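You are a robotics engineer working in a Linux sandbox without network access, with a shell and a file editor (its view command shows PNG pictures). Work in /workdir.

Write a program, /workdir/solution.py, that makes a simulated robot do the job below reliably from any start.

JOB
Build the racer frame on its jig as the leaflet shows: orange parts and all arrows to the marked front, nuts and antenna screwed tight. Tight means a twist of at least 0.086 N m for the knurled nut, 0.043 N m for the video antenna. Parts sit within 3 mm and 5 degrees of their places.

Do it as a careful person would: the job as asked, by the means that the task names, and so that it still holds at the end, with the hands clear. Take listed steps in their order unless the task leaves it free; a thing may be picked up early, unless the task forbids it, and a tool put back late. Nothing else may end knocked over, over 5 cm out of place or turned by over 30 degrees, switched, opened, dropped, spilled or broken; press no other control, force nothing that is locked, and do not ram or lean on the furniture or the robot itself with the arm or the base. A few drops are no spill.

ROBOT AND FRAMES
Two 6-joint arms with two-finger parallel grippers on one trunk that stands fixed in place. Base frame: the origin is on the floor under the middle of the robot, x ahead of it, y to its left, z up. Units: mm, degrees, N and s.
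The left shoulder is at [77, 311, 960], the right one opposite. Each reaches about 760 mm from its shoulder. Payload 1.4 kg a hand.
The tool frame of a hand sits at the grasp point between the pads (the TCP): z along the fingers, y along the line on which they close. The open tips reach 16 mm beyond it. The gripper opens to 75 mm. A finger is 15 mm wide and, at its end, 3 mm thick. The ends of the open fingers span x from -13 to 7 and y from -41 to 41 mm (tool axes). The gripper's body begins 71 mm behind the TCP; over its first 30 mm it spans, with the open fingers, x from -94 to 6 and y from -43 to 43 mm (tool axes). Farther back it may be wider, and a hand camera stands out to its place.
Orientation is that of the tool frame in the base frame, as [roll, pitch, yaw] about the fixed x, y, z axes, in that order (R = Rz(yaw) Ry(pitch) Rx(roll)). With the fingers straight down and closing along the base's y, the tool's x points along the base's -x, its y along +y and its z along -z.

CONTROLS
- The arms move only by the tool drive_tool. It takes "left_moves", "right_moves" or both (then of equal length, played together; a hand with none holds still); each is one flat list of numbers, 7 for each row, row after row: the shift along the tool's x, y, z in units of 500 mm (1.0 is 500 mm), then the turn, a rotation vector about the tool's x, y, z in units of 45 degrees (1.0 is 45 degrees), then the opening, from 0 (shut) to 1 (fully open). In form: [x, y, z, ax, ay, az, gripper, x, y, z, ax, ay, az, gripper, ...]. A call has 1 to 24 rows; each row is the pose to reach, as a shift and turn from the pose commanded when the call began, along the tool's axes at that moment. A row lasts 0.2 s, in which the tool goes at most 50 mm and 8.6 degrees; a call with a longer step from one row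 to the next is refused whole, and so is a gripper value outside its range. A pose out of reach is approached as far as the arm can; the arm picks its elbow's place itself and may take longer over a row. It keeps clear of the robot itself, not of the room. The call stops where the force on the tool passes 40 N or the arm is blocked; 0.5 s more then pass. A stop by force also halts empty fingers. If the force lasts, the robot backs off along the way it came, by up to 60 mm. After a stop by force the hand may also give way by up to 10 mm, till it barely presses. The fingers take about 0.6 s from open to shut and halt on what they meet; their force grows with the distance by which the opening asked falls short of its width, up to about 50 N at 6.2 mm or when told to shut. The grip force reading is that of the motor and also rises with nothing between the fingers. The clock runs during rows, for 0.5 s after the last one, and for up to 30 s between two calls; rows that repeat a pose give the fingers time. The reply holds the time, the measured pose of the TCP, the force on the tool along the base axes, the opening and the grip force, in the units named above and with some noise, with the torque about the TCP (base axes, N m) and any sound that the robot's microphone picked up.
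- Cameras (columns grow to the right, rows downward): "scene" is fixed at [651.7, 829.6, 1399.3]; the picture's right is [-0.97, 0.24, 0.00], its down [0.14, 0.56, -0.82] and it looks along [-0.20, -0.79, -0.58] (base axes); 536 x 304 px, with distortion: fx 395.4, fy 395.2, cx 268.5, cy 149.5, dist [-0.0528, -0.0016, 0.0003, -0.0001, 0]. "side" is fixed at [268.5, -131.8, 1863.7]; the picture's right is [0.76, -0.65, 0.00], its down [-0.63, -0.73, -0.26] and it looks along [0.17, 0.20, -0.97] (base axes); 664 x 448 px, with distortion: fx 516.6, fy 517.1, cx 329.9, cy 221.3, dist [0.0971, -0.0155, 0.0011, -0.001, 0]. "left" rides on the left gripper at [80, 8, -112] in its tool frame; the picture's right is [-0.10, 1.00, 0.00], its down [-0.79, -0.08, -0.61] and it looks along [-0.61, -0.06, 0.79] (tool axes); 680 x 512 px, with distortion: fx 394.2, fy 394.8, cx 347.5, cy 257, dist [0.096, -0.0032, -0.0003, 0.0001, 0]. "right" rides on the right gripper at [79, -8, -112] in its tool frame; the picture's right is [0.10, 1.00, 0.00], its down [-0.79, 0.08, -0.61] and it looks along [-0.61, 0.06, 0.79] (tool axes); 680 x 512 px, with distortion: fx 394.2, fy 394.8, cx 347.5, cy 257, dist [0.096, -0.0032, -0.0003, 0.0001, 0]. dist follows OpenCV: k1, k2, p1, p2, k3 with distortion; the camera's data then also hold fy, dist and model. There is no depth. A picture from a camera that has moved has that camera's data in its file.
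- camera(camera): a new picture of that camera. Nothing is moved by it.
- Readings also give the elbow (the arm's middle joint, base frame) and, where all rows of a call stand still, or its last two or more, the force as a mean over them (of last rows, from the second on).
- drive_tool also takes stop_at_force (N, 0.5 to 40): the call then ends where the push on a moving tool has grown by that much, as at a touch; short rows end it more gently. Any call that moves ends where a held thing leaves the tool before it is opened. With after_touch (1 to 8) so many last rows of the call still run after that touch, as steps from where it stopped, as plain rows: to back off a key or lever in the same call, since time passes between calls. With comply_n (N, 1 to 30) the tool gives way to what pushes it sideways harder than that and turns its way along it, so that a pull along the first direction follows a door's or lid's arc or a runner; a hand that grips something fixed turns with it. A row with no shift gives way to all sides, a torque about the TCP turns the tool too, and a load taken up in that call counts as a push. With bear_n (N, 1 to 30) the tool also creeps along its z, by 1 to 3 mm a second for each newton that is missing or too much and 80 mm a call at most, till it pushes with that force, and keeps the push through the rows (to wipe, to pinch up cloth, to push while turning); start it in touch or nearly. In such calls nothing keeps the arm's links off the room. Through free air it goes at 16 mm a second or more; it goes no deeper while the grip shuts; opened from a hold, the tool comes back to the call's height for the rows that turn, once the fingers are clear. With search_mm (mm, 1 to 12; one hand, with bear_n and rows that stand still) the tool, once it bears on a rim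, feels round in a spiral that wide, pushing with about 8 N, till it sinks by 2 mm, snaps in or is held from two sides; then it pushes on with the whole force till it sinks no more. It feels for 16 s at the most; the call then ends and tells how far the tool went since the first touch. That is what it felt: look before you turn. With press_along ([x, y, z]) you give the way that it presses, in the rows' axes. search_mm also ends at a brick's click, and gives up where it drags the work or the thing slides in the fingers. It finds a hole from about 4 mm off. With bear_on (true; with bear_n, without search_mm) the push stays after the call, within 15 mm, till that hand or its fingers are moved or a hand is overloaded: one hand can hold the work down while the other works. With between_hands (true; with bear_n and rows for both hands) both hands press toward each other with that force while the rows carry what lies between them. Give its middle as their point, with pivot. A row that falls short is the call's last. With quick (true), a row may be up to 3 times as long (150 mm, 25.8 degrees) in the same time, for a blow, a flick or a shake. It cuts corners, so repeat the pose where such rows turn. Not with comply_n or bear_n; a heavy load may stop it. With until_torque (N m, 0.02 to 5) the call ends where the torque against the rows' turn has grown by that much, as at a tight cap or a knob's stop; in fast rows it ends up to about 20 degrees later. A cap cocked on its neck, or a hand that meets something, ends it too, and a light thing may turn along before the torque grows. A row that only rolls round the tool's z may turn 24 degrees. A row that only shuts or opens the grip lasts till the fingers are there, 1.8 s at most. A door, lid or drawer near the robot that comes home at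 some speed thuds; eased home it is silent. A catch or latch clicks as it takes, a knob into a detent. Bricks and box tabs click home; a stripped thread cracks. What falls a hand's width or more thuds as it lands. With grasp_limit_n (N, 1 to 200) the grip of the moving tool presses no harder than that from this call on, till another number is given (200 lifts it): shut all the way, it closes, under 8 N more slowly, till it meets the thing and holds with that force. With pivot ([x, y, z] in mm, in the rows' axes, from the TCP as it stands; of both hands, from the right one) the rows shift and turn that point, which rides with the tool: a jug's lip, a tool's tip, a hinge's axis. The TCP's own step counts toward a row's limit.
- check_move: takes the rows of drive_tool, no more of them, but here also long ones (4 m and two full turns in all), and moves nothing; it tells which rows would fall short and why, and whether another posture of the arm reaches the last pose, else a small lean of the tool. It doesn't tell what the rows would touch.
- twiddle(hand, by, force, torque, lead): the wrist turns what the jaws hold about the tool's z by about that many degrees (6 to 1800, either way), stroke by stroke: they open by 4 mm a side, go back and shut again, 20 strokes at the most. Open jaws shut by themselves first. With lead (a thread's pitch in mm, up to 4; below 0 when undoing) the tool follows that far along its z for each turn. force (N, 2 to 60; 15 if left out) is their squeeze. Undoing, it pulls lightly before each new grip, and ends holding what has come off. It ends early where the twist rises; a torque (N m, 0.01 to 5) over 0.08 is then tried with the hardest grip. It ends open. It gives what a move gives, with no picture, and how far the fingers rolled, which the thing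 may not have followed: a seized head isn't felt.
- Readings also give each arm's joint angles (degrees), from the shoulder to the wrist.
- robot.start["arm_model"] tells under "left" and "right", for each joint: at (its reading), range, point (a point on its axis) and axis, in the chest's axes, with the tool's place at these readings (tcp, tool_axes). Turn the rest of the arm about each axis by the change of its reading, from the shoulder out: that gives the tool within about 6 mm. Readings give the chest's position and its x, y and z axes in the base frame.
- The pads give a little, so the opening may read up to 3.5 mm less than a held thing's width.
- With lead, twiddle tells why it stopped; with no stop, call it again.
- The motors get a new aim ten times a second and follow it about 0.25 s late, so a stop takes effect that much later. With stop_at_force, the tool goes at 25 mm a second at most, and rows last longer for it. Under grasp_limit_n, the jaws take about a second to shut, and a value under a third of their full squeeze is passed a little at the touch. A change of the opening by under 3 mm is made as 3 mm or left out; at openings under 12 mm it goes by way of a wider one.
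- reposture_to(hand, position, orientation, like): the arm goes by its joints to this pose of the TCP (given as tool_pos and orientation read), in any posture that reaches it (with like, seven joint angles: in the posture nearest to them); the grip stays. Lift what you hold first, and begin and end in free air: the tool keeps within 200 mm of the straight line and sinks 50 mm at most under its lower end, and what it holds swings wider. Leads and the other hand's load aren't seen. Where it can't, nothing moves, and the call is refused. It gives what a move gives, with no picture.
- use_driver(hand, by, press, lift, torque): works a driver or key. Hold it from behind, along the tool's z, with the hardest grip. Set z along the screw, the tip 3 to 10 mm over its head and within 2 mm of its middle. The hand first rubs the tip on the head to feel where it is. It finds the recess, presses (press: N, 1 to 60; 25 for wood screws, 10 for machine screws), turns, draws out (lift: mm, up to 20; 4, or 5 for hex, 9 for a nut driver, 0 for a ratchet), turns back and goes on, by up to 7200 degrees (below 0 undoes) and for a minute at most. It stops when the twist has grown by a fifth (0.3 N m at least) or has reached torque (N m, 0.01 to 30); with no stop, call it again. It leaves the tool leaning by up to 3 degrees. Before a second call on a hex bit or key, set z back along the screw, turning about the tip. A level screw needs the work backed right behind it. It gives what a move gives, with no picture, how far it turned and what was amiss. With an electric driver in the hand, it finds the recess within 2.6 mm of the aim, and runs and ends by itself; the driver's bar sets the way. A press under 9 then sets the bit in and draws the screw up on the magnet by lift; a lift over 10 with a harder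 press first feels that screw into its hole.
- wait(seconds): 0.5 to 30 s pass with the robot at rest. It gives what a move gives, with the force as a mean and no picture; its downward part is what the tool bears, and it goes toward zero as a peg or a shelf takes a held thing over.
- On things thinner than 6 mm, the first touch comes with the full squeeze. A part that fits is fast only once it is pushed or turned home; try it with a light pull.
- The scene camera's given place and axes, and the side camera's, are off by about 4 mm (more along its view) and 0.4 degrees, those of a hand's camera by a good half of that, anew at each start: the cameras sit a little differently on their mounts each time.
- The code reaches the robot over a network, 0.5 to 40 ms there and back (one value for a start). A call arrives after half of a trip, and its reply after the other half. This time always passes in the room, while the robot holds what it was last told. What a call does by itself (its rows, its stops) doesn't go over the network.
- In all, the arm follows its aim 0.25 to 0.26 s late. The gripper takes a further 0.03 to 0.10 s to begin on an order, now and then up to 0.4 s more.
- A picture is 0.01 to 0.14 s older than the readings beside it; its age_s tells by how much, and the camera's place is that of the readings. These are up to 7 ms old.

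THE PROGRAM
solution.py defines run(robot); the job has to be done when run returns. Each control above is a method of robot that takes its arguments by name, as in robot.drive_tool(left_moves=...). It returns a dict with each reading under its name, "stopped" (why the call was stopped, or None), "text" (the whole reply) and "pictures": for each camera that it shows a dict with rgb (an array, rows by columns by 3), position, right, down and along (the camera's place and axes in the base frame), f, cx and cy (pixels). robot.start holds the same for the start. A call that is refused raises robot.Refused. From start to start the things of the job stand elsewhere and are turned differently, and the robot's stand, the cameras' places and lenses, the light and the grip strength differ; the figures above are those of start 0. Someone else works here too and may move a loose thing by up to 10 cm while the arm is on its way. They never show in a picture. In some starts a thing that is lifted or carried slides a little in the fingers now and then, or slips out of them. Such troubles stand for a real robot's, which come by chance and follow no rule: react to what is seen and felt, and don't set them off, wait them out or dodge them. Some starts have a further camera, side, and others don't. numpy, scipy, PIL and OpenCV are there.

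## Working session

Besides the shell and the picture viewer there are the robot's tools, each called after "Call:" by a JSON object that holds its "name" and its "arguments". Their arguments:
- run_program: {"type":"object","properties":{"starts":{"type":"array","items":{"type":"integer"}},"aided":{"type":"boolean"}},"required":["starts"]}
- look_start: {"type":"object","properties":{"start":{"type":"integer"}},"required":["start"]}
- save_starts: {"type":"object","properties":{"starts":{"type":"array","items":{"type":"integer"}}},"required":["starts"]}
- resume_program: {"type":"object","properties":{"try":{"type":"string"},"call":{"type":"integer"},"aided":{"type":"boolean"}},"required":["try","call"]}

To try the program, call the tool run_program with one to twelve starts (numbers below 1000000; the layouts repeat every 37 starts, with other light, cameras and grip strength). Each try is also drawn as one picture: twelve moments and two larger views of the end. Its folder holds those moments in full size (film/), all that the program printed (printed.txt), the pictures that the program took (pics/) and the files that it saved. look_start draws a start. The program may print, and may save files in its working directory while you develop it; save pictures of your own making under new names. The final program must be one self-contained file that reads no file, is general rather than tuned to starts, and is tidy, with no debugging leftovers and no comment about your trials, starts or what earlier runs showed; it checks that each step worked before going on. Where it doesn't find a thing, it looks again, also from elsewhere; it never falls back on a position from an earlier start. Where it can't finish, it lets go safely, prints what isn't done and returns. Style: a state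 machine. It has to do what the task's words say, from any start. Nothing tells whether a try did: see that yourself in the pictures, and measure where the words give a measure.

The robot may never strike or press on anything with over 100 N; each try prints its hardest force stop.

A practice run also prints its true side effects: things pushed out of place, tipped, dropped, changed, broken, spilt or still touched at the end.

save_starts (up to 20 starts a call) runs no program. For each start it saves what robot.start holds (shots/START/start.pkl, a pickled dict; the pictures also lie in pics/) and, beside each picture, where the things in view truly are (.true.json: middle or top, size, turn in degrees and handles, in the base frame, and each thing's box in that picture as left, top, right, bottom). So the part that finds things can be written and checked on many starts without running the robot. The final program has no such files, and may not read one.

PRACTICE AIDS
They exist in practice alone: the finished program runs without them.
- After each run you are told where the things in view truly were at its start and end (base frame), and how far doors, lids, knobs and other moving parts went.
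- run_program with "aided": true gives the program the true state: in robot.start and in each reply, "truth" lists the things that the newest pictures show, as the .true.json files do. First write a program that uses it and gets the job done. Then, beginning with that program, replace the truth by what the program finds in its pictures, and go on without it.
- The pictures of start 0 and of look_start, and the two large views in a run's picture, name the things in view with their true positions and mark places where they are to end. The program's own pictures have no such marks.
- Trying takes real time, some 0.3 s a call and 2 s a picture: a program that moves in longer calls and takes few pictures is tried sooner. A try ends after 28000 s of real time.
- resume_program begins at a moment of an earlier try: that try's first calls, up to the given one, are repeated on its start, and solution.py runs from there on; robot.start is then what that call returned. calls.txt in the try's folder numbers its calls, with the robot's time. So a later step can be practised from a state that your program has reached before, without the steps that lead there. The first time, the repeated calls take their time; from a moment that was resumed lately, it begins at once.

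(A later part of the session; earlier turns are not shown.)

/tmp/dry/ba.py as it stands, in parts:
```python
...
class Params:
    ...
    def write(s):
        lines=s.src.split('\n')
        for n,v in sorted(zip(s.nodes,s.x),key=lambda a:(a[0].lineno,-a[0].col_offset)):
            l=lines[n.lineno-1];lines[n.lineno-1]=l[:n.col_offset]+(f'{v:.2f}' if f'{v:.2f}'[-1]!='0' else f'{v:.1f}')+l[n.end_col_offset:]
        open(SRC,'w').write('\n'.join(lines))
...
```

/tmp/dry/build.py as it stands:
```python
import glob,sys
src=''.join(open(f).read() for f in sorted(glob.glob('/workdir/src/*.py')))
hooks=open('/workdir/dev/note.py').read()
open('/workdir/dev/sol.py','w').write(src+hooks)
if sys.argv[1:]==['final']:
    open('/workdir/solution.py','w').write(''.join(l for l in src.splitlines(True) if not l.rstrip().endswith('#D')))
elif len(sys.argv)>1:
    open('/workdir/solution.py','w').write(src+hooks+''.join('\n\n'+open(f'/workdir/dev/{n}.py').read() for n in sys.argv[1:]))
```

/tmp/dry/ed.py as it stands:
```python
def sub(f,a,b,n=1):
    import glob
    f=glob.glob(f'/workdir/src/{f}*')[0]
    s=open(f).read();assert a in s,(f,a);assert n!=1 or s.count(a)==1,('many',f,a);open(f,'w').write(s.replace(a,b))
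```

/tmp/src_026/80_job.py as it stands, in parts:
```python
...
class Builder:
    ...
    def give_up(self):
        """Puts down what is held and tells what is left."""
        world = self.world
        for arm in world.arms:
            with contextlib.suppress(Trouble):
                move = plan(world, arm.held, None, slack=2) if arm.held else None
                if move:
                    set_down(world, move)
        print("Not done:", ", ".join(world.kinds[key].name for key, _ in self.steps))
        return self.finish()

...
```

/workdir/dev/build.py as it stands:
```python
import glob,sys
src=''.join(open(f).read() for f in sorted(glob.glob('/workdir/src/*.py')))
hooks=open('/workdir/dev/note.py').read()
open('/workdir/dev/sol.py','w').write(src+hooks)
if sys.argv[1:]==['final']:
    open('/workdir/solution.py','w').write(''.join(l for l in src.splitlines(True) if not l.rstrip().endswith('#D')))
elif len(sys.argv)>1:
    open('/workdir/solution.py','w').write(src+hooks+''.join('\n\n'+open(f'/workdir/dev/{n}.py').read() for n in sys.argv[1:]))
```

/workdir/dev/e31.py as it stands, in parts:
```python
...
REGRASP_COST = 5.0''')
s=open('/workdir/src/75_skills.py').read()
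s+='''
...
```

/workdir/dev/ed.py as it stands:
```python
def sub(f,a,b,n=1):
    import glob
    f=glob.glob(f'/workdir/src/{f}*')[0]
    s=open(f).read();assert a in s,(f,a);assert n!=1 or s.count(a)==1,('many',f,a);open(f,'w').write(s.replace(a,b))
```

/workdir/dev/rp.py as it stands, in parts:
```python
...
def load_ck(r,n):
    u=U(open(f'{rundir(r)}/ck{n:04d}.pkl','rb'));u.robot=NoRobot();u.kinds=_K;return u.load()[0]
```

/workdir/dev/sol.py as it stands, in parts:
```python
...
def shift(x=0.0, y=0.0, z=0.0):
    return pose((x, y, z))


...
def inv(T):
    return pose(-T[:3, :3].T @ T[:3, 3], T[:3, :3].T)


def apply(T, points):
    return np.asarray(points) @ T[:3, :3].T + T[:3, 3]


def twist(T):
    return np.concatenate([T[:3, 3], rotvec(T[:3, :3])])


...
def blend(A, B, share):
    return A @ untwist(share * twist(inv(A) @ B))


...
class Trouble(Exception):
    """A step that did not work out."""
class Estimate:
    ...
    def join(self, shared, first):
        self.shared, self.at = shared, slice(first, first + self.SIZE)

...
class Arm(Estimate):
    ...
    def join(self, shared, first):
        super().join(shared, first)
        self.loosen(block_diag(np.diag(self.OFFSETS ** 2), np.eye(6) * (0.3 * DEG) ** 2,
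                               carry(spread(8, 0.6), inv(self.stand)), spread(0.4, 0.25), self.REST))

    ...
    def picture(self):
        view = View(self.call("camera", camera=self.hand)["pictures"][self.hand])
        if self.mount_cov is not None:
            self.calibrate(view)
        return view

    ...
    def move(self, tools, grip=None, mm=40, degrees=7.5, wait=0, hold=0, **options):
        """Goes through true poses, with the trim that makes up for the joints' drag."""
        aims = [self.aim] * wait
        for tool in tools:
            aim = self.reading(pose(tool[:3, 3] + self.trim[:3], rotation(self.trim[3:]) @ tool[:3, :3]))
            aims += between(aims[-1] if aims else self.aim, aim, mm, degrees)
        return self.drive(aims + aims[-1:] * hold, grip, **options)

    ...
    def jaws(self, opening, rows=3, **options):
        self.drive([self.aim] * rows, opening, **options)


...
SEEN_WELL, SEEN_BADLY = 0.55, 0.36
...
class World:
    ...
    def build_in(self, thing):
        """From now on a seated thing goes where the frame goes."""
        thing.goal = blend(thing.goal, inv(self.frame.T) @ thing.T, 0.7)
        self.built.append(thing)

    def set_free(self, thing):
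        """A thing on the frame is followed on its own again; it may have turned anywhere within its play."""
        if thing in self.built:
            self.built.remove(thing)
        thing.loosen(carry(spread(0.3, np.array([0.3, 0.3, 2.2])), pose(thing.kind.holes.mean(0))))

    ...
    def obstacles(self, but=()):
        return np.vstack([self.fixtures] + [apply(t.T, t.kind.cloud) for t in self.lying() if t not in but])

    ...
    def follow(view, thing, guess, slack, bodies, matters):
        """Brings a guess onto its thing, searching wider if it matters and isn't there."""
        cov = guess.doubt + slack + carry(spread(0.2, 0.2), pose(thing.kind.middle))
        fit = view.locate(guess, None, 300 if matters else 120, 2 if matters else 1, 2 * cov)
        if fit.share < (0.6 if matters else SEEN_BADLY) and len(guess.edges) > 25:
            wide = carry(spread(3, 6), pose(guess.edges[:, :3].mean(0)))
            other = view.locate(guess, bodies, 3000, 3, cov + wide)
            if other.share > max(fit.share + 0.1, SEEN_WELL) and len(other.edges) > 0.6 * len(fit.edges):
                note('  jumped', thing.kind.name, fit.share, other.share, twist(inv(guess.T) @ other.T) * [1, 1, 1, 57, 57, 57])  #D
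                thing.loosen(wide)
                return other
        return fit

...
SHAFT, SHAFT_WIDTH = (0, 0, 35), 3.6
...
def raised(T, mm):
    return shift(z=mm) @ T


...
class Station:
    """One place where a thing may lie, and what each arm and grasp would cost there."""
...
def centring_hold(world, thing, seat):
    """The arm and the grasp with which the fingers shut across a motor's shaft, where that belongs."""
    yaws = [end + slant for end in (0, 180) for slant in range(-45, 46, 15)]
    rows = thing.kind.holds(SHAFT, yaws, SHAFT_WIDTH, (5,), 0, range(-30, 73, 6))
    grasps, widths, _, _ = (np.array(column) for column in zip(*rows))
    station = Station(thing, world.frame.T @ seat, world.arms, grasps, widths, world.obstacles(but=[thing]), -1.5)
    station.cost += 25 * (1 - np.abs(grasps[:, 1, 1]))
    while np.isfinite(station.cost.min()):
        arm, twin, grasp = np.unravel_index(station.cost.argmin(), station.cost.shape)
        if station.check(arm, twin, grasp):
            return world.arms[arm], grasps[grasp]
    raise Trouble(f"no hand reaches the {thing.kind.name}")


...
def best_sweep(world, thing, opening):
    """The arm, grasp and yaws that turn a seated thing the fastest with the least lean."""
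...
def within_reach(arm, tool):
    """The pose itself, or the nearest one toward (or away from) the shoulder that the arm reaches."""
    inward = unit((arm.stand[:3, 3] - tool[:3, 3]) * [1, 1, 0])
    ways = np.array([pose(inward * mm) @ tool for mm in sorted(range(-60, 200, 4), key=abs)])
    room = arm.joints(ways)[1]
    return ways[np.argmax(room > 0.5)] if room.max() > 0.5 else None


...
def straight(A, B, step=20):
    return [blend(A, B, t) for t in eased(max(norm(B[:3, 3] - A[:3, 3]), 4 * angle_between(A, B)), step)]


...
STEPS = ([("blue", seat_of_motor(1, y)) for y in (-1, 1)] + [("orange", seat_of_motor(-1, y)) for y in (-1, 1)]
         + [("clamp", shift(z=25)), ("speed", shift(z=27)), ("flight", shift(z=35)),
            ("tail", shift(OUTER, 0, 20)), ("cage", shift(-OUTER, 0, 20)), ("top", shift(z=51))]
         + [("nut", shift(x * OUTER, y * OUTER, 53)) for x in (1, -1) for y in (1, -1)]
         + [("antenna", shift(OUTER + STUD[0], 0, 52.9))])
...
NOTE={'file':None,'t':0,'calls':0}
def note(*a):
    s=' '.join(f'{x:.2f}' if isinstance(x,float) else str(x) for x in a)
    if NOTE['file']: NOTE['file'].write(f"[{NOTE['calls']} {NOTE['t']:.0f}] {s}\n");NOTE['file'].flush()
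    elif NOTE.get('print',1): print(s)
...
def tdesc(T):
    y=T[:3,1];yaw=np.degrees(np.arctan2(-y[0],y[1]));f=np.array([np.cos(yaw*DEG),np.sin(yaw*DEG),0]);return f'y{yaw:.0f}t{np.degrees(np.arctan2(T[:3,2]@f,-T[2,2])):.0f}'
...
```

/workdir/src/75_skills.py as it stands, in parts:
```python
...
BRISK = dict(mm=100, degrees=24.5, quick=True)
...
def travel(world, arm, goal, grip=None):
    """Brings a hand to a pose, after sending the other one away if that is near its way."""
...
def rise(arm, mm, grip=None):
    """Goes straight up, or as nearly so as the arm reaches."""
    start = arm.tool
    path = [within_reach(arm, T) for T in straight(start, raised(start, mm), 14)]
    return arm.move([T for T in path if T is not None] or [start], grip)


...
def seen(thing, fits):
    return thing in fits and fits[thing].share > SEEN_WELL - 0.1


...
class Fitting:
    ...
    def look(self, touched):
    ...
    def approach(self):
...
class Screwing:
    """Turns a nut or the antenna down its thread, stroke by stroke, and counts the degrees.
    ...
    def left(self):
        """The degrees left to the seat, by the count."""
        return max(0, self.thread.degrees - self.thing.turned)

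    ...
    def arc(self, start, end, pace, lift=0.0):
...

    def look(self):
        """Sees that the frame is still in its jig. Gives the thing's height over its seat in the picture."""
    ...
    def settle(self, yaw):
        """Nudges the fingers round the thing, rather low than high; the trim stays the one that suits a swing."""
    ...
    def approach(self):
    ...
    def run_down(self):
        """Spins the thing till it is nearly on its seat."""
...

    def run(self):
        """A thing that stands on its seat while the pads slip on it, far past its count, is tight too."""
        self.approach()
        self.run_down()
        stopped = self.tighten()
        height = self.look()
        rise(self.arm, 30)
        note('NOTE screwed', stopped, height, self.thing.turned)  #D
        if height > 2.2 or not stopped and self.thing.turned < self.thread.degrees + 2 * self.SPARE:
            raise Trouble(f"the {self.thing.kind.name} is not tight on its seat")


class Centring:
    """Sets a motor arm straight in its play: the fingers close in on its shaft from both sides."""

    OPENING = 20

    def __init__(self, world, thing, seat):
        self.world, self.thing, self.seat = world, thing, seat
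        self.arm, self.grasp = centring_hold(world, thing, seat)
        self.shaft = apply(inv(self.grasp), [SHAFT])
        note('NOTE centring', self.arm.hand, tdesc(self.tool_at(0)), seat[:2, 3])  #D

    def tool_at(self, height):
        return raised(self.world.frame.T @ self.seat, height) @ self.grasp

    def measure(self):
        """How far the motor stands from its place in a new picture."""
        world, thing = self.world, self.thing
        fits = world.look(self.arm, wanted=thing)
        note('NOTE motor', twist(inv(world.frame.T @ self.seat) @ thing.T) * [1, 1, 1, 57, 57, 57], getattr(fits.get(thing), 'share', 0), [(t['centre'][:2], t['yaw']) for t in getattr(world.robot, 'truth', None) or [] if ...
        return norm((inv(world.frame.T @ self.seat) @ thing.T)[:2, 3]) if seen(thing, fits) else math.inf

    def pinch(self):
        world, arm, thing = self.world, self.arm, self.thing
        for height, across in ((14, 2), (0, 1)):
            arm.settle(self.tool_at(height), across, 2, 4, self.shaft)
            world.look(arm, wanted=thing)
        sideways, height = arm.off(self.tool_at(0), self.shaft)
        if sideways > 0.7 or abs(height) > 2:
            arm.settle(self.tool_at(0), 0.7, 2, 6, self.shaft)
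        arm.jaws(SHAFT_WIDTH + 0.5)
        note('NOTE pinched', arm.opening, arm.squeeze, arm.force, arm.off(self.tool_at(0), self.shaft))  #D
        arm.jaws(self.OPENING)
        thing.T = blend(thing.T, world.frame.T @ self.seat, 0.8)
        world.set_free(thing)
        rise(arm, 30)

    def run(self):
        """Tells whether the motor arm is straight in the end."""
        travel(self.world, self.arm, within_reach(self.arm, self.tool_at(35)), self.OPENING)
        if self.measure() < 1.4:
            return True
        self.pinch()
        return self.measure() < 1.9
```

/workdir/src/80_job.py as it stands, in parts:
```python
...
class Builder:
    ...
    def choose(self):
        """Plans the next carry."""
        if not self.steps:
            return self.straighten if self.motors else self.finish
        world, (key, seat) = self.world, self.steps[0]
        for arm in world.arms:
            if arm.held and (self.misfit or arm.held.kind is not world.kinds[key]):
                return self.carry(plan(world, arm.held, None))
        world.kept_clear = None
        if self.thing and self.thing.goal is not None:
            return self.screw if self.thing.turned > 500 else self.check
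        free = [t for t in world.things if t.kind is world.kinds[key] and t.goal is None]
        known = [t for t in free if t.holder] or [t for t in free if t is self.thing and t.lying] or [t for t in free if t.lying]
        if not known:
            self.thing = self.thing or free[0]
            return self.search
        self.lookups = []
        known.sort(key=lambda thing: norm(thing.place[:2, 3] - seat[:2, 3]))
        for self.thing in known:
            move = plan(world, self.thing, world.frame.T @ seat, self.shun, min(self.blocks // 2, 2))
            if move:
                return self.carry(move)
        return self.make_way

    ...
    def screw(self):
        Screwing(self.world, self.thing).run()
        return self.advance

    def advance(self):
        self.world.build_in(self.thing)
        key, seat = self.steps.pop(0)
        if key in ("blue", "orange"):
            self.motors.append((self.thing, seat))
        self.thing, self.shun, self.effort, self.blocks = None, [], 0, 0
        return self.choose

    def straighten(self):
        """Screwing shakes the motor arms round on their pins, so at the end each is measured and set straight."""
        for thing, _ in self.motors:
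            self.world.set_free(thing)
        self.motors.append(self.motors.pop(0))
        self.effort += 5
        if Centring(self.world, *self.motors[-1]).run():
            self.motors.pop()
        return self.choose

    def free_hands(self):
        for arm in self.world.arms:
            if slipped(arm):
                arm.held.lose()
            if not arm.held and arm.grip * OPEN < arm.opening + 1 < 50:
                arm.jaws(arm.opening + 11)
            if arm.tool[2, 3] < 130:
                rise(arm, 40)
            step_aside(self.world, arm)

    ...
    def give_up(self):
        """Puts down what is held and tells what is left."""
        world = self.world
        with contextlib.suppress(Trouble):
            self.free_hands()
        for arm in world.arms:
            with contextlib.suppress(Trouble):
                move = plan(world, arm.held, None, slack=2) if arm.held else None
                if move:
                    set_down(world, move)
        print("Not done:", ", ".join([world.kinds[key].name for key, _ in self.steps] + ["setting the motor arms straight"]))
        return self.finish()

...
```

```bash
cd /workdir/dev; cat > e32.py <<'E'
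from ed import sub
sub('60','''        if fit.share < (0.6 if matters else SEEN_BADLY) and len(guess.edges) > 25:''','''        if fit.share < (0.66 if thing.holder else 0.6 if matters else SEEN_BADLY) and len(guess.edges) > 25:''')
E
python3 e32.py; cat > prep_motors.py <<'E'
def prepare(builder,state):
    if not builder.steps and not getattr(builder,'motors',None):
        builder.motors=[(t,s) for t,(k,s) in zip(builder.world.built[1:5],STEPS)]
E
python3 build.py; python3 dry.py 0 2>&1 | tail -8; echo '{"max_wall":7000,"resume":"/workdir/runs/030_start148/ck1317.pkl"}' > cfg.json; python3 build.py hook prep_motors
```

```text
start 0 missing [] left 0 sim 1538 cpu 62 calls 590 picks 18
     ['left y15t42 15 -60', 'right y65t48 65 -5', 'left y15t24 15 -65', 'right y65t30 65 -5', 'left y10t54 10 -60']
```

Call:
{"name": "resume_program", "arguments": {"try": "030_start148", "call": 1317, "aided": true}}

```text
start 148: the program ran to its end; ended at 2412 s after 180 calls; force stops 0; side effects: none; picture: runs/031_start148/film.png
truly, at the start (base frame, mm): orange motor arm middle [462.0, 262.0, 769.0], turned -90.0 degrees; orange motor arm middle [590.0, 262.0, 769.0], turned -90.0 degrees; blue motor arm middle [526.0, 262.0, 769.0], turned -90.0 degrees; blue motor arm middle [654.0, 262.0, 769.0], turned -90.0 degrees; arm clamp middle [643.0, -138.0, 750.0], turned -90.0 degrees; speed controller middle [553.0, -138.0, 752.0], turned 0.0 degrees; flight controller middle [553.0, -214.0, 752.0], turned -90.0 degrees; camera cage middle [466.0, -124.0, 756.0], turned -54.0 degrees; tail mount middle [501.0, -339.0, 751.0], turned -81.0 degrees; top plate middle [643.0, -242.0, 751.0], turned -90.0 degrees; knurled nut middle [443.0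, 106.0, 746.0], turned -90.0 degrees; knurled nut middle [443.0, 52.0, 746.0], turned -90.0 degrees; knurled nut middle [443.0, -2.0, 746.0], turned -90.0 degrees; knurled nut middle [443.0, -56.0, 746.0], turned -90.0 degrees; video antenna middle [553.0, -275.0, 768.0], turned -90.0 degrees; frame building board middle [558.0, 25.0, 745.0], turned -90.0 degrees
truly, at the end (base frame, mm): orange motor arm middle [536.0, -26.0, 781.0], turned -135.0 degrees; orange motor arm middle [538.0, 78.0, 781.0], turned 132.0 degrees; blue motor arm middle [640.0, 75.0, 781.0], turned 44.0 degrees; blue motor arm middle [640.0, -26.0, 781.0], turned -44.0 degrees; arm clamp middle [588.0, 25.0, 767.0], turned -91.0 degrees; speed controller middle [588.0, 25.0, 772.0], turned -90.0 degrees; flight controller middle [588.0, 25.0, 780.0], turned -90.0 degrees; camera cage middle [540.0, 25.0, 777.0], turned -90.0 degrees; tail mount middle [634.0, 24.0, 781.0], turned -90.0 degrees; top plate middle [588.0, 25.0, 794.0], turned -90.0 degrees; knurled nut middle [560.0, 53.0, 799.0], turned -90.0 degrees; knurled nut middle [616.0, 53.0, 799.0], turned -145.0 degrees; knurled nut middle [616.0, -3.0, 799.0], turned -100.0 degrees; knurled nut middle [560.0, -3.0, 799.0], turned -96.0 degrees; video antenna middle [649.0, 24.0, 821.0], turned 15.0 degrees
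Not done: setting the motor arms straight
steps left 0
```

```bash
cd /workdir/dev; grep -n "NOTE\|TROUBLE\|STATE\|jumped\|stopped" ../runs/031_start148/log.txt | grep -v "STATE choose" | cut -c1-260 | head -70
```

```text
2:[1317 0] STATE straighten wall 2 cpu 6
3:[1317 0] NOTE centring right y-15t54 [ 80. -80.]
10:[1322 2111] NOTE motor [ 0.06  3.16 -0.48  0.01  0.52  2.24] 0.60 [([537.0, -26.0], -135.0), ([538.0, 78.0], 133.0), ([640.0, 76.0], 44.0), ([641.0, -25.0], -44.0)]
23:[1332 2121]   REPLY drive_tool stopped in row 3 (right hand): the held thing left the tool; the commanded pose is now the measured one
24:[1332 2121] stopped right stopped in row 3 (right hand): the held thing left the tool; the commanded pose is now the measured one [12.26  2.79  5.21 -0.01  0.   -0.01]
26:[1332 2121] NOTE pinched 4.20 2.30 [-0.2 -0.3  0.2] (np.float64(1.3459643897440616), np.float64(-0.1764549697649116))
29:[1335 2124] NOTE motor [-0.14  2.6  -0.11  0.04  0.17  1.73] 0.66 [([536.0, -26.0], -135.0), ([538.0, 78.0], 132.0), ([640.0, 75.0], 44.0), ([640.0, -26.0], -44.0)]
32:[1335 2124] STATE straighten wall 58 cpu 8
33:[1335 2124] NOTE centring left y15t54 [80. 80.]
40:[1340 2139] NOTE motor [-0.44 -0.89 -0.17 -0.18  0.15 -0.05] 0.64 [([536.0, -26.0], -135.0), ([538.0, 78.0], 132.0), ([640.0, 75.0], 44.0), ([640.0, -26.0], -44.0)]
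43:[1340 2139] STATE straighten wall 80 cpu 10
44:[1340 2139] NOTE centring right y45t24 [-80. -80.]
51:[1344 2152] NOTE motor [ 0.64 -0.25 -0.21  0.96 -0.26  0.11] 0.71 [([536.0, -26.0], -135.0), ([538.0, 78.0], 132.0), ([640.0, 75.0], 44.0), ([640.0, -26.0], -44.0)]
54:[1344 2152] STATE straighten wall 100 cpu 11
55:[1344 2152] NOTE centring left y-45t24 [-80.  80.]
62:[1347 2162] NOTE motor [ 0.31 -2.66 -0.52  0.24  0.46 -1.96] 0.63 [([536.0, -26.0], -135.0), ([538.0, 78.0], 132.0), ([640.0, 75.0], 44.0), ([640.0, -26.0], -44.0)]
79:[1360 2175] NOTE pinched 3.20 49.90 [-0.1  0.8 -1.6] (np.float64(1.0276594397381256), np.float64(0.0941366685163274))
82:[1363 2178] NOTE motor [ 0.33 -2.16 -0.62 -0.05  0.36 -1.69] 0.57 [([536.0, -26.0], -135.0), ([538.0, 78.0], 133.0), ([640.0, 75.0], 44.0), ([640.0, -26.0], -44.0)]
85:[1363 2178] STATE straighten wall 155 cpu 13
86:[1363 2178] NOTE centring right y-15t54 [ 80. -80.]
91:[1367 2191]   jumped blue motor arm 0.53 0.65 [-2.63 -0.42  1.3  -0.54  1.02  0.57]
94:[1367 2191] NOTE motor [-2.68  2.19  0.38 -0.01  1.44  1.62] 0.65 [([536.0, -26.0], -135.0), ([538.0, 78.0], 133.0), ([640.0, 75.0], 44.0), ([640.0, -26.0], -44.0)]
104:[1373 2197] NOTE pinched 4.50 0.60 [ 0.7 -0.1  0.1] (np.float64(1.4825053543523643), np.float64(-0.8757107065137504))
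107:[1376 2200] NOTE motor [-0.78  1.81  0.36  0.1   0.09  1.47] 0.69 [([536.0, -26.0], -136.0), ([538.0, 78.0], 132.0), ([640.0, 75.0], 44.0), ([640.0, -26.0], -44.0)]
110:[1376 2200] STATE straighten wall 195 cpu 15
111:[1376 2200] NOTE centring left y-45t24 [-80.  80.]
118:[1380 2215] NOTE motor [ 0.4  -2.81 -0.62  0.03  0.42 -2.24] 0.63 [([536.0, -26.0], -136.0), ([538.0, 78.0], 132.0), ([640.0, 75.0], 44.0), ([640.0, -26.0], -44.0)]
121:[1383 2218]   jumped orange motor arm 0.58 0.71 [ 4.12 -0.39  5.87 -0.42  3.41  0.04]
129:[1386 2223] NOTE pinched 5.50 0.10 [0.9 0.8 0. ] (np.float64(1.5286926924660227), np.float64(-2.507931005032809))
132:[1389 2225] NOTE motor [ 1.69 -2.55  1.8  -0.28  0.23 -1.67] 0.67 [([536.0, -26.0], -135.0), ([537.0, 77.0], 133.0), ([639.0, 75.0], 44.0), ([640.0, -26.0], -44.0)]
135:[1389 2225] STATE straighten wall 243 cpu 18
136:[1389 2225] NOTE centring right y-15t54 [ 80. -80.]
143:[1393 2238] NOTE motor [-1.11  2.23 -0.24  0.12  0.36  1.83] 0.62 [([536.0, -26.0], -135.0), ([537.0, 77.0], 133.0), ([639.0, 75.0], 44.0), ([640.0, -26.0], -44.0)]
154:[1400 2245] NOTE pinched 5.00 0.30 [0.4 0.2 0.6] (np.float64(1.7505539479409324), np.float64(-1.4927341611813247))
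157:[1403 2248] NOTE motor [-0.22  2.19  0.16  0.28  0.12  1.49] 0.66 [([536.0, -26.0], -135.0), ([538.0, 78.0], 133.0), ([639.0, 75.0], 44.0), ([640.0, -26.0], -44.0)]
160:[1403 2248] STATE straighten wall 285 cpu 20
161:[1403 2248] NOTE centring left y-45t24 [-80.  80.]
168:[1407 2262] NOTE motor [ 2.4  -2.68  2.97 -0.14 -0.26 -1.91] 0.64 [([536.0, -26.0], -135.0), ([538.0, 78.0], 133.0), ([639.0, 75.0], 44.0), ([640.0, -26.0], -44.0)]
177:[1412 2269] NOTE pinched 5.00 0.40 [ 0.  -0.2 -0.2] (np.float64(2.060715046888983), np.float64(-3.434414736587584))
178:[1415 2271]   jumped orange motor arm 0.59 0.71 [ 4.   -2.65  4.8  -0.55  3.86 -1.78]
181:[1415 2271] NOTE motor [ 2.85 -2.52  3.89 -0.54  3.81 -1.91] 0.71 [([536.0, -26.0], -135.0), ([537.0, 78.0], 133.0), ([639.0, 76.0], 44.0), ([640.0, -25.0], -44.0)]
184:[1415 2271] STATE straighten wall 328 cpu 23
185:[1415 2271] NOTE centring right y-15t54 [ 80. -80.]
192:[1420 2288] NOTE motor [-0.91  3.02 -0.21  0.38  0.33  2.2 ] 0.61 [([536.0, -26.0], -135.0), ([537.0, 78.0], 133.0), ([639.0, 76.0], 44.0), ([640.0, -25.0], -44.0)]
206:[1430 2297] NOTE pinched 5.50 0.10 [1.  1.1 0.7] (np.float64(1.3214242122614892), np.float64(2.044980736789306))
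209:[1433 2300] NOTE motor [-0.45  2.64 -0.58  0.07  0.43  1.85] 0.62 [([536.0, -26.0], -135.0), ([538.0, 77.0], 133.0), ([640.0, 75.0], 44.0), ([640.0, -26.0], -44.0)]
212:[1433 2300] STATE straighten wall 371 cpu 25
213:[1433 2300] NOTE centring left y-45t24 [-80.  80.]
220:[1437 2312] NOTE motor [ 3.5  -2.73  5.08 -0.25  3.58 -2.06] 0.69 [([536.0, -26.0], -135.0), ([538.0, 77.0], 133.0), ([640.0, 75.0], 44.0), ([640.0, -26.0], -44.0)]
231:[1444 2321] NOTE pinched 9.50 0.00 [ 0.  -0.3 -0.4] (np.float64(0.9288856716960802), np.float64(-1.9187360620023242))
234:[1447 2324] NOTE motor [ 1.3  -2.76  1.32 -0.13  0.38 -1.88] 0.64 [([536.0, -26.0], -135.0), ([537.0, 77.0], 133.0), ([639.0, 75.0], 44.0), ([640.0, -26.0], -44.0)]
237:[1447 2324] STATE straighten wall 416 cpu 28
238:[1447 2324] NOTE centring right y-15t54 [ 80. -80.]
245:[1451 2337] NOTE motor [-0.92  2.82 -0.19  0.36  0.15  2.01] 0.53 [([536.0, -26.0], -135.0), ([537.0, 77.0], 133.0), ([639.0, 75.0], 44.0), ([640.0, -26.0], -44.0)]
255:[1457 2344] NOTE pinched 4.20 3.10 [1.  0.7 0.5] (np.float64(1.511626487573867), np.float64(-1.7709143909957987))
258:[1460 2347] NOTE motor [-0.55  2.92 -0.19  0.12  0.18  1.92] 0.66 [([536.0, -26.0], -135.0), ([538.0, 78.0], 133.0), ([639.0, 75.0], 44.0), ([640.0, -26.0], -44.0)]
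261:[1460 2347] STATE straighten wall 460 cpu 30
262:[1460 2347] NOTE centring left y-45t24 [-80.  80.]
269:[1464 2362] NOTE motor [ 1.89 -2.51  2.37 -0.1  -0.09 -1.86] 0.64 [([536.0, -26.0], -135.0), ([538.0, 78.0], 133.0), ([639.0, 75.0], 44.0), ([640.0, -26.0], -44.0)]
285:[1476 2375] NOTE pinched 4.50 2.40 [ 0.7  0.8 -0.6] (np.float64(2.4169352508930246), np.float64(-1.0390367136468655))
286:[1479 2378]   jumped orange motor arm 0.59 0.73 [ 4.66 -2.58  5.67 -0.36  3.67 -1.82]
289:[1479 2378] NOTE motor [ 3.28 -2.51  4.31 -0.27  3.59 -1.9 ] 0.73 [([536.0, -26.0], -135.0), ([537.0, 78.0], 133.0), ([639.0, 76.0], 44.0), ([640.0, -25.0], -44.0)]
292:[1479 2378] STATE straighten wall 517 cpu 33
293:[1479 2378] NOTE centring right y-15t54 [ 80. -80.]
300:[1483 2391] NOTE motor [-1.08  2.76 -0.1   0.42  0.31  1.87] 0.59 [([536.0, -26.0], -135.0), ([537.0, 78.0], 133.0), ([639.0, 76.0], 44.0), ([640.0, -25.0], -44.0)]
310:[1489 2397] NOTE pinched 4.50 1.10 [ 0.  -0.3  0. ] (np.float64(1.280548306491042), np.float64(-1.6473484244212315))
313:[1492 2400] NOTE motor [-0.22  2.57  0.87  0.21 -0.09  1.69] 0.66 [([536.0, -26.0], -135.0), ([538.0, 78.0], 132.0), ([640.0, 75.0], 44.0), ([640.0, -26.0], -44.0)]
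314:[1492 2400] STATE give_up wall 559 cpu 35
```

```bash
cd /workdir/dev; cat > e33.py <<'E'
from ed import sub
s=open('/workdir/src/75_skills.py').read()
s=s[:s.index('class Centring:')]
s+='''class Centring:
    """Sets a motor arm straight in its play: one finger, closing, pushes its shaft to where that belongs."""

    WIDE, NARROW, BEYOND = 22, 8, 0.6

    def __init__(self, world, thing, seat):
        self.world, self.thing, self.seat = world, thing, seat
        self.arm, self.grasp = centring_hold(world, thing, seat)
        self.shaft = apply(inv(self.grasp), [SHAFT])
        note('NOTE centring', self.arm.hand, tdesc(self.tool_at(0)), seat[:2, 3])  #D

    def tool_at(self, height, aside=0.0):
        return raised(self.world.frame.T @ self.seat, height) @ self.grasp @ shift(y=aside)

    def measure(self):
        """How far the motor stands to one side of its place, in a new picture."""
        world, thing = self.world, self.thing
        fits = world.look(self.arm)
        note('NOTE motor', twist(inv(world.frame.T @ self.seat) @ thing.T) * [1, 1, 1, 57, 57, 57], getattr(fits.get(thing), 'share', 0), [(t['centre'][:2], t['yaw']) for t in getattr(world.robot, 'truth', None) or [] if 'motor' in t['name']])  #D
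        if not seen(thing, fits):
            raise Trouble(f"the {thing.kind.name} is not seen on the frame")
        return (inv(world.frame.T @ self.seat) @ thing.T)[1, 3]

    def push(self, off):
        world, arm, thing = self.world, self.arm, self.thing
        aside = -np.sign(off * self.grasp[1, 1]) * ((self.NARROW - SHAFT_WIDTH) / 2 + self.BEYOND)
        for height, across in ((14, 2), (0, 1)):
            arm.settle(self.tool_at(height, aside), across, 2, 4, self.shaft)
            world.look(arm)
        sideways, height = arm.off(self.tool_at(0, aside), self.shaft)
        if sideways > 0.8 or abs(height) > 2:
            arm.settle(self.tool_at(0, aside), 0.8, 2, 5, self.shaft)
        arm.jaws(self.NARROW, 5)
        note('NOTE pinched', arm.opening, arm.squeeze, arm.force, arm.off(self.tool_at(0, aside), self.shaft))  #D
        arm.jaws(self.WIDE)
        thing.T = blend(thing.T, world.frame.T @ self.seat, 0.8)
        world.set_free(thing)
        rise(arm, 30)

    def run(self):
        """Tells whether the motor arm is straight in the end."""
        travel(self.world, self.arm, within_reach(self.arm, self.tool_at(35)), self.WIDE)
        off = self.measure()
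        if abs(off) < 1.2:
            return True
        self.push(off)
        return abs(self.measure()) < 1.7
'''
open('/workdir/src/75_skills.py','w').write(s)
sub('75','''    def run(self):
        """A thing that stands on its seat while''','''    def prepare(self):
        """Only runs the thing down, and leaves it loose."""
        if self.left() >= self.SLOW + 30:
            self.approach()
            self.run_down()
            rise(self.arm, 30)

    def run(self):
        """A thing that stands on its seat while''')
sub('70','''    station = Station(thing, world.frame.T @ seat, world.arms, grasps, widths, world.obstacles(but=[thing]), -1.5)''','''    station = Station(thing, world.frame.T @ seat, world.arms, grasps, widths + 14, world.obstacles(but=[thing]), -1.0)''')
sub('80','''            return self.straighten if self.motors else self.finish''','''            return self.finish''')
sub('80','''        Screwing(self.world, self.thing).run()
        return self.advance
''','''        """The first nut locks the motor arms, so they are set straight just before it seats."""
        screwing = Screwing(self.world, self.thing)
        if self.motors:
            screwing.prepare()
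            return self.straighten
        screwing.run()
        return self.advance

    def straighten(self):
        """Measures the next motor arm, which the screwing may have shaken round on its pins, and sets it straight."""
        world = self.world
        for thing, _, _ in self.motors:
            world.set_free(thing)
        thing, seat, tries = self.motors.pop(0)
        self.effort = 0
        if tries:
            self.motors.append((thing, seat, tries - 1))
            if not Centring(world, thing, seat).run():
                return self.straighten
            self.motors.pop()
        else:
            print(f"Not done: setting the {thing.kind.name} quite straight")
        thing.goal = seat
        world.build_in(thing)
        return self.straighten if self.motors else self.choose
''')
s=open('/workdir/src/80_job.py').read()
a=s.index('    def straighten(self):\n        """Screwing shakes');b=s.index('    def free_hands')
s=s[:a]+s[b:]
open('/workdir/src/80_job.py','w').write(s)
sub('80','self.motors.append((self.thing, seat))','self.motors.append((self.thing, seat, 3))')
sub('80','''", ".join([world.kinds[key].name for key, _ in self.steps] + ["setting the motor arms straight"]))''','''", ".join(world.kinds[key].name for key, _ in self.steps))''')
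E
python3 e33.py; cat > prep_undo.py <<'E'
def undo(world,thing):
    thing.turned=2160.;s=Screwing(world,thing);s.approach();arm=s.arm;total=0
    while total<300:
        arm.move(s.arc(s.first,s.last,20),s.opening,**BRISK);s.settle(s.last)
        arm.move(s.arc(s.last,s.first,10,-1.2),0,wait=1,grasp_limit_n=60,**BRISK)
        arm.jaws(s.opening);total+=s.first-s.last
    thing.turned=2000.;s.look();rise(arm,30)
def prepare(builder,state):
    w=builder.world
    builder.motors=[(t,s,3) for t,(k,s) in zip(w.built[1:5],STEPS)]
    nuts=w.built[11:15]
    for n in nuts[::-1]: undo(w,n)
    w.built.remove(nuts[0]);builder.thing=nuts[0];builder.steps=[STEPS[10]]
E
python3 build.py; cat > t_c2.py <<'E'
from rp import *
NOTE['print']=0
for d in sorted(glob.glob('/workdir/runs/030_start*')):
    r=os.path.basename(d);cks=sorted(glob.glob(d+'/ck*.pkl'))
    if r.endswith('148'):
        w=load_ck(r,1317).world
        for n in w.built[11:15]:
            a,g,f,l=best_sweep(w,n,24);print(n.kind.name,n.goal[:2,3],a.hand,f,l)
    w=load_ck(r,int(cks[-1][-8:-4])).world
    if not r.endswith('148'):
        for t in w.built[12:]: t.T=None
    out=[]
    for thing,(key,seat) in zip(w.built[1:5],STEPS):
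        try: a,g=centring_hold(w,thing,seat);out.append(a.hand[0]+tdesc(seat@g))
        except Trouble: out.append('none')
    print(r,out)
E
python3 t_c2.py
```

```text
030_start134 ['ry-30t36', 'ry45t42', 'ry45t18', 'ly-45t18']
030_start144 ['ry-15t48', 'ly15t54', 'ry45t18', 'ly-45t24']
knurled nut [27.87 28.24] left 15 -65
knurled nut [ 27.98 -28.1 ] left 10 -65
knurled nut [-27.93  27.88] left 15 -65
knurled nut [-27.99 -28.05] left 15 -75
030_start148 ['ry-15t54', 'ly15t54', 'ry45t24', 'ly-45t24']
030_start151 ['ly-30t48', 'ly30t48', 'ry45t18', 'ly-45t18']
030_start155 ['ry-15t54', 'ly15t48', 'ry45t24', 'ly-45t18']
030_start157 ['ry-15t54', 'ly15t54', 'ry45t18', 'ly-45t24']
030_start158 ['ry-30t48', 'ry30t48', 'ry45t18', 'ly-45t30']
030_start164 ['ry-45t24', 'ry45t36', 'ry45t6', 'ly-45t6']
030_start168 ['ly-15t60', 'ly15t48', 'ry45t30', 'ly-45t18']
030_start169 ['ly-45t36', 'ly45t24', 'ry45t6', 'ly-45t6']
030_start179 ['ly-30t48', 'ly30t42', 'ry45t18', 'ly-45t18']
030_start182 ['ry-45t18', 'ry45t30', 'ry45t6', 'ly-45t12']
```

```bash
cd /workdir/dev; echo '{"max_wall":1800,"resume":"/workdir/runs/030_start148/ck1317.pkl"}' > cfg.json; python3 build.py hook prep_undo; python3 -m py_compile ../solution.py
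```

```text
(no output)
```

Call:
{"name": "resume_program", "arguments": {"try": "030_start148", "call": 1317, "aided": true}}

```text
start 148: the program ran to its end; ended at 2469 s after 203 calls; force stops 0; side effects: none; picture: runs/032_start148/film.png
truly, at the start (base frame, mm): orange motor arm middle [462.0, 262.0, 769.0], turned -90.0 degrees; orange motor arm middle [590.0, 262.0, 769.0], turned -90.0 degrees; blue motor arm middle [526.0, 262.0, 769.0], turned -90.0 degrees; blue motor arm middle [654.0, 262.0, 769.0], turned -90.0 degrees; arm clamp middle [643.0, -138.0, 750.0], turned -90.0 degrees; speed controller middle [553.0, -138.0, 752.0], turned 0.0 degrees; flight controller middle [553.0, -214.0, 752.0], turned -90.0 degrees; camera cage middle [466.0, -124.0, 756.0], turned -54.0 degrees; tail mount middle [501.0, -339.0, 751.0], turned -81.0 degrees; top plate middle [643.0, -242.0, 751.0], turned -90.0 degrees; knurled nut middle [443.0, 106.0, 746.0], turned -90.0 degrees; knurled nut middle [443.0, 52.0, 746.0], turned -90.0 degrees; knurled nut middle [443.0, -2.0, 746.0], turned -90.0 degrees; knurled nut middle [443.0, -56.0, 746.0], turned -90.0 degrees; video antenna middle [553.0, -275.0, 768.0], turned -90.0 degrees; frame building board middle [558.0, 25.0, 745.0], turned -90.0 degrees
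truly, at the end (base frame, mm): orange motor arm middle [536.0, -26.0, 781.0], turned -136.0 degrees; orange motor arm middle [538.0, 78.0, 781.0], turned 133.0 degrees; blue motor arm middle [640.0, 76.0, 781.0], turned 44.0 degrees; blue motor arm middle [640.0, -26.0, 781.0], turned -44.0 degrees; arm clamp middle [588.0, 25.0, 767.0], turned -91.0 degrees; speed controller middle [588.0, 25.0, 772.0], turned -90.0 degrees; flight controller middle [588.0, 25.0, 780.0], turned -90.0 degrees; camera cage middle [540.0, 26.0, 777.0], turned -90.0 degrees; tail mount middle [634.0, 25.0, 781.0], turned -91.0 degrees; top plate middle [588.0, 25.0, 794.0], turned -90.0 degrees; knurled nut middle [560.0, 53.0, 799.0], turned -142.0 degrees; knurled nut middle [616.0, 53.0, 799.0], turned -136.0 degrees; knurled nut middle [616.0, -3.0, 799.0], turned -161.0 degrees; knurled nut middle [560.0, -3.0, 799.0], turned -89.0 degrees; video antenna middle [649.0, 24.0, 821.0], turned 15.0 degrees
steps left 0
```

```bash
cd /workdir/dev; grep -n "NOTE\|TROUBLE\|STATE\|jumped\|stopped\| height" ../runs/032_start148/log.txt | grep -v "STATE choose\|route" | cut -c1-250 | head -90
```

```text
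1:[1317 0] NOTE sweep left y15t36 15 -75
6:[1320 2101]   height 0.13 left 0 [ 0.14 -0.04  0.13  0.05 -0.24 21.77] frame [ 0.29  0.11 -0.25  0.01 -0.09 -0.25] 0.65 0.89 TRUE z799 y-96 t0 arms 0 -2 -1 1
9:[1322 2104]   height 0.04 left 0 [ 0.05 -0.16  0.04 -0.04 -0.28 21.87] frame [ 0.35  0.02 -0.23 -0.02 -0.14 -0.15] 0.71 0.90 TRUE z799 y-96 t0 arms 0 -2 -1 1
22:[1340 2143]   height 0.01 left 160.00 [ 0.02 -0.12 -0.31 -0.04 -0.27 21.9 ] frame [ 0.29  0.05 -0.22 -0.01 -0.14 -0.11] 0.70 0.88 TRUE z799 y-92 t0 arms 0 -2 -1 1
23:[1341 2145] NOTE sweep left y15t24 15 -65
28:[1343 2151]   height -0.17 left 0 [-0.24  0.07 -0.17  0.09 -0.21 18.2 ] frame [ 0.22  0.04 -0.21 -0.01 -0.15 -0.06] 0.69 0.91 TRUE z799 y-89 t0 arms 0 -2 -1 1
31:[1345 2153]   height -0.25 left 0 [-0.22 -0.04 -0.25  0.02 -0.35 18.24] frame [ 0.17  0.01 -0.22 -0.01 -0.18 -0.02] 0.71 0.88 TRUE z799 y-89 t0 arms 0 -2 -1 1
46:[1364 2186]   height 0.14 left 160.00 [ 0.07  0.1  -0.18 -0.05 -0.29 18.27] frame [ 0.17  0.03 -0.21 -0.01 -0.19 -0.02] 0.70 0.90 TRUE z799 y-142 t0 arms 0 -2 -1 1
47:[1365 2188] NOTE sweep left y10t48 10 -65
52:[1367 2193]   height -0.21 left 0 [-0.01  0.07 -0.21 -0.04 -0.04  8.61] frame [ 0.2   0.08 -0.23  0.   -0.18 -0.01] 0.69 0.88 TRUE z799 y-100 t0 arms 0 -2 -1 1
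55:[1369 2196]   height -0.23 left 0 [-0.07  0.08 -0.23 -0.18  0.02  8.55] frame [ 0.19  0.09 -0.22  0.   -0.18 -0.03] 0.73 0.84 TRUE z799 y-100 t0 arms 0 -2 -1 1
70:[1388 2234]   height 0.20 left 160.00 [ 0.02  0.03 -0.12  0.03 -0.02  8.6 ] frame [ 0.19  0.09 -0.21  0.01 -0.19 -0.02] 0.70 0.88 TRUE z799 y-160 t0 arms 0 -2 -1 1
71:[1389 2235] NOTE sweep left y15t42 15 -65
76:[1391 2241]   height 0.18 left 0 [ 0.01 -0.09  0.18  0.06 -0.08 -8.93] frame [ 0.14  0.08 -0.19  0.02 -0.19  0.01] 0.69 0.78 TRUE z799 y-144 t0 arms 0 -2 -1 1
79:[1393 2244]   height 0.08 left 0 [ 0.07 -0.13  0.08 -0.06 -0.07 -8.9 ] frame [ 0.13  0.05 -0.21  0.   -0.2   0.01] 0.73 0.89 TRUE z799 y-144 t0 arms 0 -2 -1 1
92:[1411 2281]   height 0.45 left 160.00 [ 0.16 -0.15  0.13 -0.01 -0.02 -8.97] frame [ 0.11  0.07 -0.19  0.01 -0.2   0.01] 0.68 0.87 TRUE z799 y170 t0 arms 0 -3 -1 1
95:[1412 2283] STATE screw wall 607 cpu 16
96:[1412 2283] NOTE sweep left y15t42 15 -65
97:[1412 2283] STATE straighten wall 608 cpu 17
98:[1412 2283] NOTE centring right y-15t54 [ 80. -80.]
105:[1417 2298] NOTE motor [-0.1   2.31 -0.65  0.06  0.56  1.65] 0.60 [([536.0, -26.0], -135.0), ([537.0, 78.0], 132.0), ([640.0, 76.0], 44.0), ([640.0, -25.0], -44.0)]
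123:[1431 2312] NOTE pinched 7.80 0.70 [ 0.1 -0.6 -0.4] (np.float64(1.696897761669738), np.float64(0.6843717463302568))
126:[1434 2315] NOTE motor [-0.18  1.6  -0.24  0.15  0.24  1.06] 0.64 [([536.0, -26.0], -136.0), ([538.0, 78.0], 132.0), ([640.0, 76.0], 44.0), ([639.0, -26.0], -44.0)]
127:[1434 2315] STATE straighten wall 668 cpu 19
128:[1434 2315] NOTE centring left y15t48 [80. 80.]
135:[1439 2330] NOTE motor [-0.31 -2.09 -0.6   0.17  0.34 -1.12] 0.65 [([536.0, -26.0], -136.0), ([538.0, 78.0], 132.0), ([640.0, 76.0], 44.0), ([639.0, -26.0], -44.0)]
147:[1447 2338] NOTE pinched 7.80 0.10 [-0.8 -0.8  0.6] (np.float64(0.8072944879094929), np.float64(-0.9177625258571993))
150:[1450 2341] NOTE motor [ 0.   -1.1  -0.21 -0.16  0.19 -0.75] 0.72 [([536.0, -26.0], -135.0), ([537.0, 78.0], 132.0), ([640.0, 76.0], 44.0), ([640.0, -25.0], -44.0)]
151:[1450 2341] STATE straighten wall 719 cpu 21
152:[1450 2341] NOTE centring right y45t24 [-80. -80.]
159:[1454 2356] NOTE motor [ 0.57 -0.69 -0.35  1.14 -0.17 -0.07] 0.67 [([536.0, -26.0], -135.0), ([537.0, 78.0], 132.0), ([640.0, 76.0], 44.0), ([640.0, -25.0], -44.0)]
160:[1454 2356] STATE straighten wall 739 cpu 23
161:[1454 2356] NOTE centring left y-45t24 [-80.  80.]
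168:[1457 2367] NOTE motor [ 0.57 -3.14  0.5  -0.03 -0.15 -2.28] 0.57 [([536.0, -26.0], -135.0), ([537.0, 78.0], 132.0), ([640.0, 76.0], 44.0), ([640.0, -25.0], -44.0)]
177:[1462 2373] NOTE pinched 7.80 0.10 [0.7 0.3 0.3] (np.float64(2.6163144594742915), np.float64(-0.3649446485077661))
180:[1465 2376] NOTE motor [ 0.33 -2.25  0.44 -0.03 -0.27 -1.69] 0.58 [([536.0, -26.0], -135.0), ([537.0, 77.0], 133.0), ([639.0, 76.0], 44.0), ([640.0, -25.0], -44.0)]
181:[1465 2376] STATE straighten wall 783 cpu 26
182:[1465 2376] NOTE centring left y-45t24 [-80.  80.]
187:[1467 2377] NOTE motor [ 0.67 -2.77  0.58 -0.02 -0.38 -2.04] 0.62 [([536.0, -26.0], -135.0), ([537.0, 77.0], 133.0), ([639.0, 76.0], 44.0), ([640.0, -25.0], -44.0)]
197:[1473 2384] NOTE pinched 7.50 0.10 [-0.1  0.5  0.4] (np.float64(2.803393524803558), np.float64(-0.5861223247665777))
200:[1476 2387] NOTE motor [ 0.56 -2.08  0.54 -0.07 -0.3  -1.52] 0.66 [([536.0, -26.0], -135.0), ([537.0, 77.0], 133.0), ([639.0, 76.0], 44.0), ([640.0, -25.0], -44.0)]
201:[1476 2387] STATE straighten wall 809 cpu 28
202:[1476 2387] NOTE centring left y-45t24 [-80.  80.]
207:[1478 2389] NOTE motor [ 0.87 -1.95  0.62 -0.07 -0.38 -1.62] 0.56 [([536.0, -26.0], -135.0), ([537.0, 77.0], 133.0), ([639.0, 76.0], 44.0), ([640.0, -25.0], -44.0)]
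220:[1487 2399] NOTE pinched 8.80 0.20 [ 0.9 -0.4  0.4] (np.float64(1.9857278934111653), np.float64(-0.5720540269321361))
223:[1490 2401] NOTE motor [ 0.57 -1.62  0.62 -0.06 -0.34 -1.2 ] 0.63 [([536.0, -26.0], -135.0), ([537.0, 77.0], 133.0), ([639.0, 76.0], 44.0), ([640.0, -25.0], -44.0)]
226:[1490 2401] STATE screw wall 839 cpu 31
227:[1490 2401] NOTE sweep left y15t42 15 -65
232:[1492 2406]   height 0.67 left 160.00 [ 0.09 -0.05  0.35  0.09  0.01  0.2 ] frame [-0.1   0.08 -0.06 -0.   -0.16 -0.  ] 0.68 0.90 TRUE z799 y170 t0 arms 0 -2 -1 1
235:[1494 2409]   height 0.56 left 160.00 [ 0.08 -0.16  0.24 -0.12  0.11 -0.72] frame [-0.1   0.07 -0.07 -0.   -0.17 -0.  ] 0.73 0.93 TRUE z799 y170 t0 arms 0 -2 -1 1
243:[1498 2418]   height 0.28 left 80.00 [ 0.1  -0.48  0.12 -0.01  0.02 -0.39] frame [-0.09  0.05 -0.08 -0.01 -0.17 -0.01] 0.69 0.87 TRUE z799 y93 t0 arms 0 -2 -1 1
244:[1498 2418] NOTE tighten False after 80 TRUE z799 y93 t0 arms 0 -2 -1 1
250:[1501 2427]   height 0.32 left 0 [ 0.08 -0.28  0.32 -0.01  0.07  0.18] frame [-0.08  0.05 -0.08 -0.02 -0.17 -0.02] 0.70 0.88 TRUE z799 y5 t0 arms 0 -2 0 1
251:[1501 2427] NOTE tighten False after 80 TRUE z799 y5 t0 arms 0 -2 0 1
257:[1504 2436]   height 0.18 left 0 [ 0.06 -0.33  0.18 -0.06  0.03  0.26] frame [-0.07  0.05 -0.08 -0.02 -0.17 -0.02] 0.70 0.87 TRUE z799 y-78 t0 arms 0 -2 0 1
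258:[1504 2436] NOTE tighten False after 80 TRUE z799 y-78 t0 arms 0 -2 0 1
264:[1507 2448]   height 0.01 left 0 [ 0.07 -0.48  0.01  0.07  0.08 -0.04] frame [-0.06  0.04 -0.08 -0.03 -0.17 -0.04] 0.70 0.82 TRUE z799 y-129 t0 arms -1 -2 -1 1
265:[1507 2448] NOTE tighten False after 80 TRUE z799 y-129 t0 arms -1 -2 -1 1
266:[1508 2450]   REPLY drive_tool stopped in row 4 (left hand): the torque grew by the amount asked; the commanded pose is now the measured one
267:[1508 2450] stopped left stopped in row 4 (left hand): the torque grew by the amount asked; the commanded pose is now the measured one [-9.84 -4.04  3.98 -0.92 -0.04 -1.04]
268:[1508 2450]   stroke open 13.50 41.30 T [ 0.   -0.09 -0.01] F [-2.   0.5 -0.2] turned 0.42 stopped in row 4 (left hand): the torque grew by the amount asked; the commanded pose is now the measured one
272:[1510 2451]   height 0.13 left 0 [ 0.09 -0.4   0.13  0.02  0.04 -0.25] frame [-0.05  0.03 -0.08 -0.03 -0.18 -0.06] 0.71 0.80 TRUE z799 y-130 t0 arms -1 -2 -1 1
273:[1510 2451] NOTE tighten True after 0.42 TRUE z799 y-130 t0 arms -1 -2 -1 1
274:[1511 2454]   REPLY drive_tool stopped in row 5 (left hand): the torque grew by the amount asked; the commanded pose is now the measured one
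275:[1511 2454] stopped left stopped in row 5 (left hand): the torque grew by the amount asked; the commanded pose is now the measured one [-7.23 -4.06  4.79 -0.89 -0.04 -1.  ]
276:[1511 2454]   stroke open 13.50 41.50 T [ 0.08 -0.04  0.01] F [-0.5  1.1 -0.7] turned 3.27 stopped in row 5 (left hand): the torque grew by the amount asked; the commanded pose is now the measured one
280:[1513 2455]   height 0.25 left 0 [ 0.08 -0.38  0.25  0.01  0.03  0.53] frame [-0.04  0.03 -0.08 -0.03 -0.18 -0.07] 0.69 0.89 TRUE z799 y-133 t0 arms -1 -2 -1 1
281:[1513 2455] NOTE tighten True after 3.27 TRUE z799 y-133 t0 arms -1 -2 -1 1
282:[1514 2458]   REPLY drive_tool stopped in row 5 (left hand): the torque grew by the amount asked; the commanded pose is now the measured one
283:[1514 2458] stopped left stopped in row 5 (left hand): the torque grew by the amount asked; the commanded pose is now the measured one [-8.7  -2.55  3.56 -0.91 -0.04 -1.03]
284:[1514 2458]   stroke open 13.50 39.90 T [0.13 0.   0.04] F [ 1.8 -0.3 -1.4] turned 1.55 stopped in row 5 (left hand): the torque grew by the amount asked; the commanded pose is now the measured one
288:[1516 2459]   height 0.12 left 0 [ 0.08 -0.37  0.12 -0.02  0.02  0.34] frame [-0.03  0.03 -0.08 -0.04 -0.18 -0.08] 0.69 0.86 TRUE z799 y-136 t0 arms -1 -2 -1 1
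289:[1516 2459] NOTE tighten True after 1.55 TRUE z799 y-136 t0 arms -1 -2 -1 1
292:[1517 2459]   height 0.13 left 0 [ 0.07 -0.36  0.13 -0.04  0.01  0.34] frame [-0.02  0.02 -0.09 -0.04 -0.19 -0.1 ] 0.70 0.86 TRUE z799 y-136 t0 arms -1 -2 -1 1
293:[1518 2462] NOTE screwed True 0.13 2325.24
294:[1518 2462] STATE advance wall 1026 cpu 39
297:[1518 2462] STATE finish wall 1026 cpu 39
```

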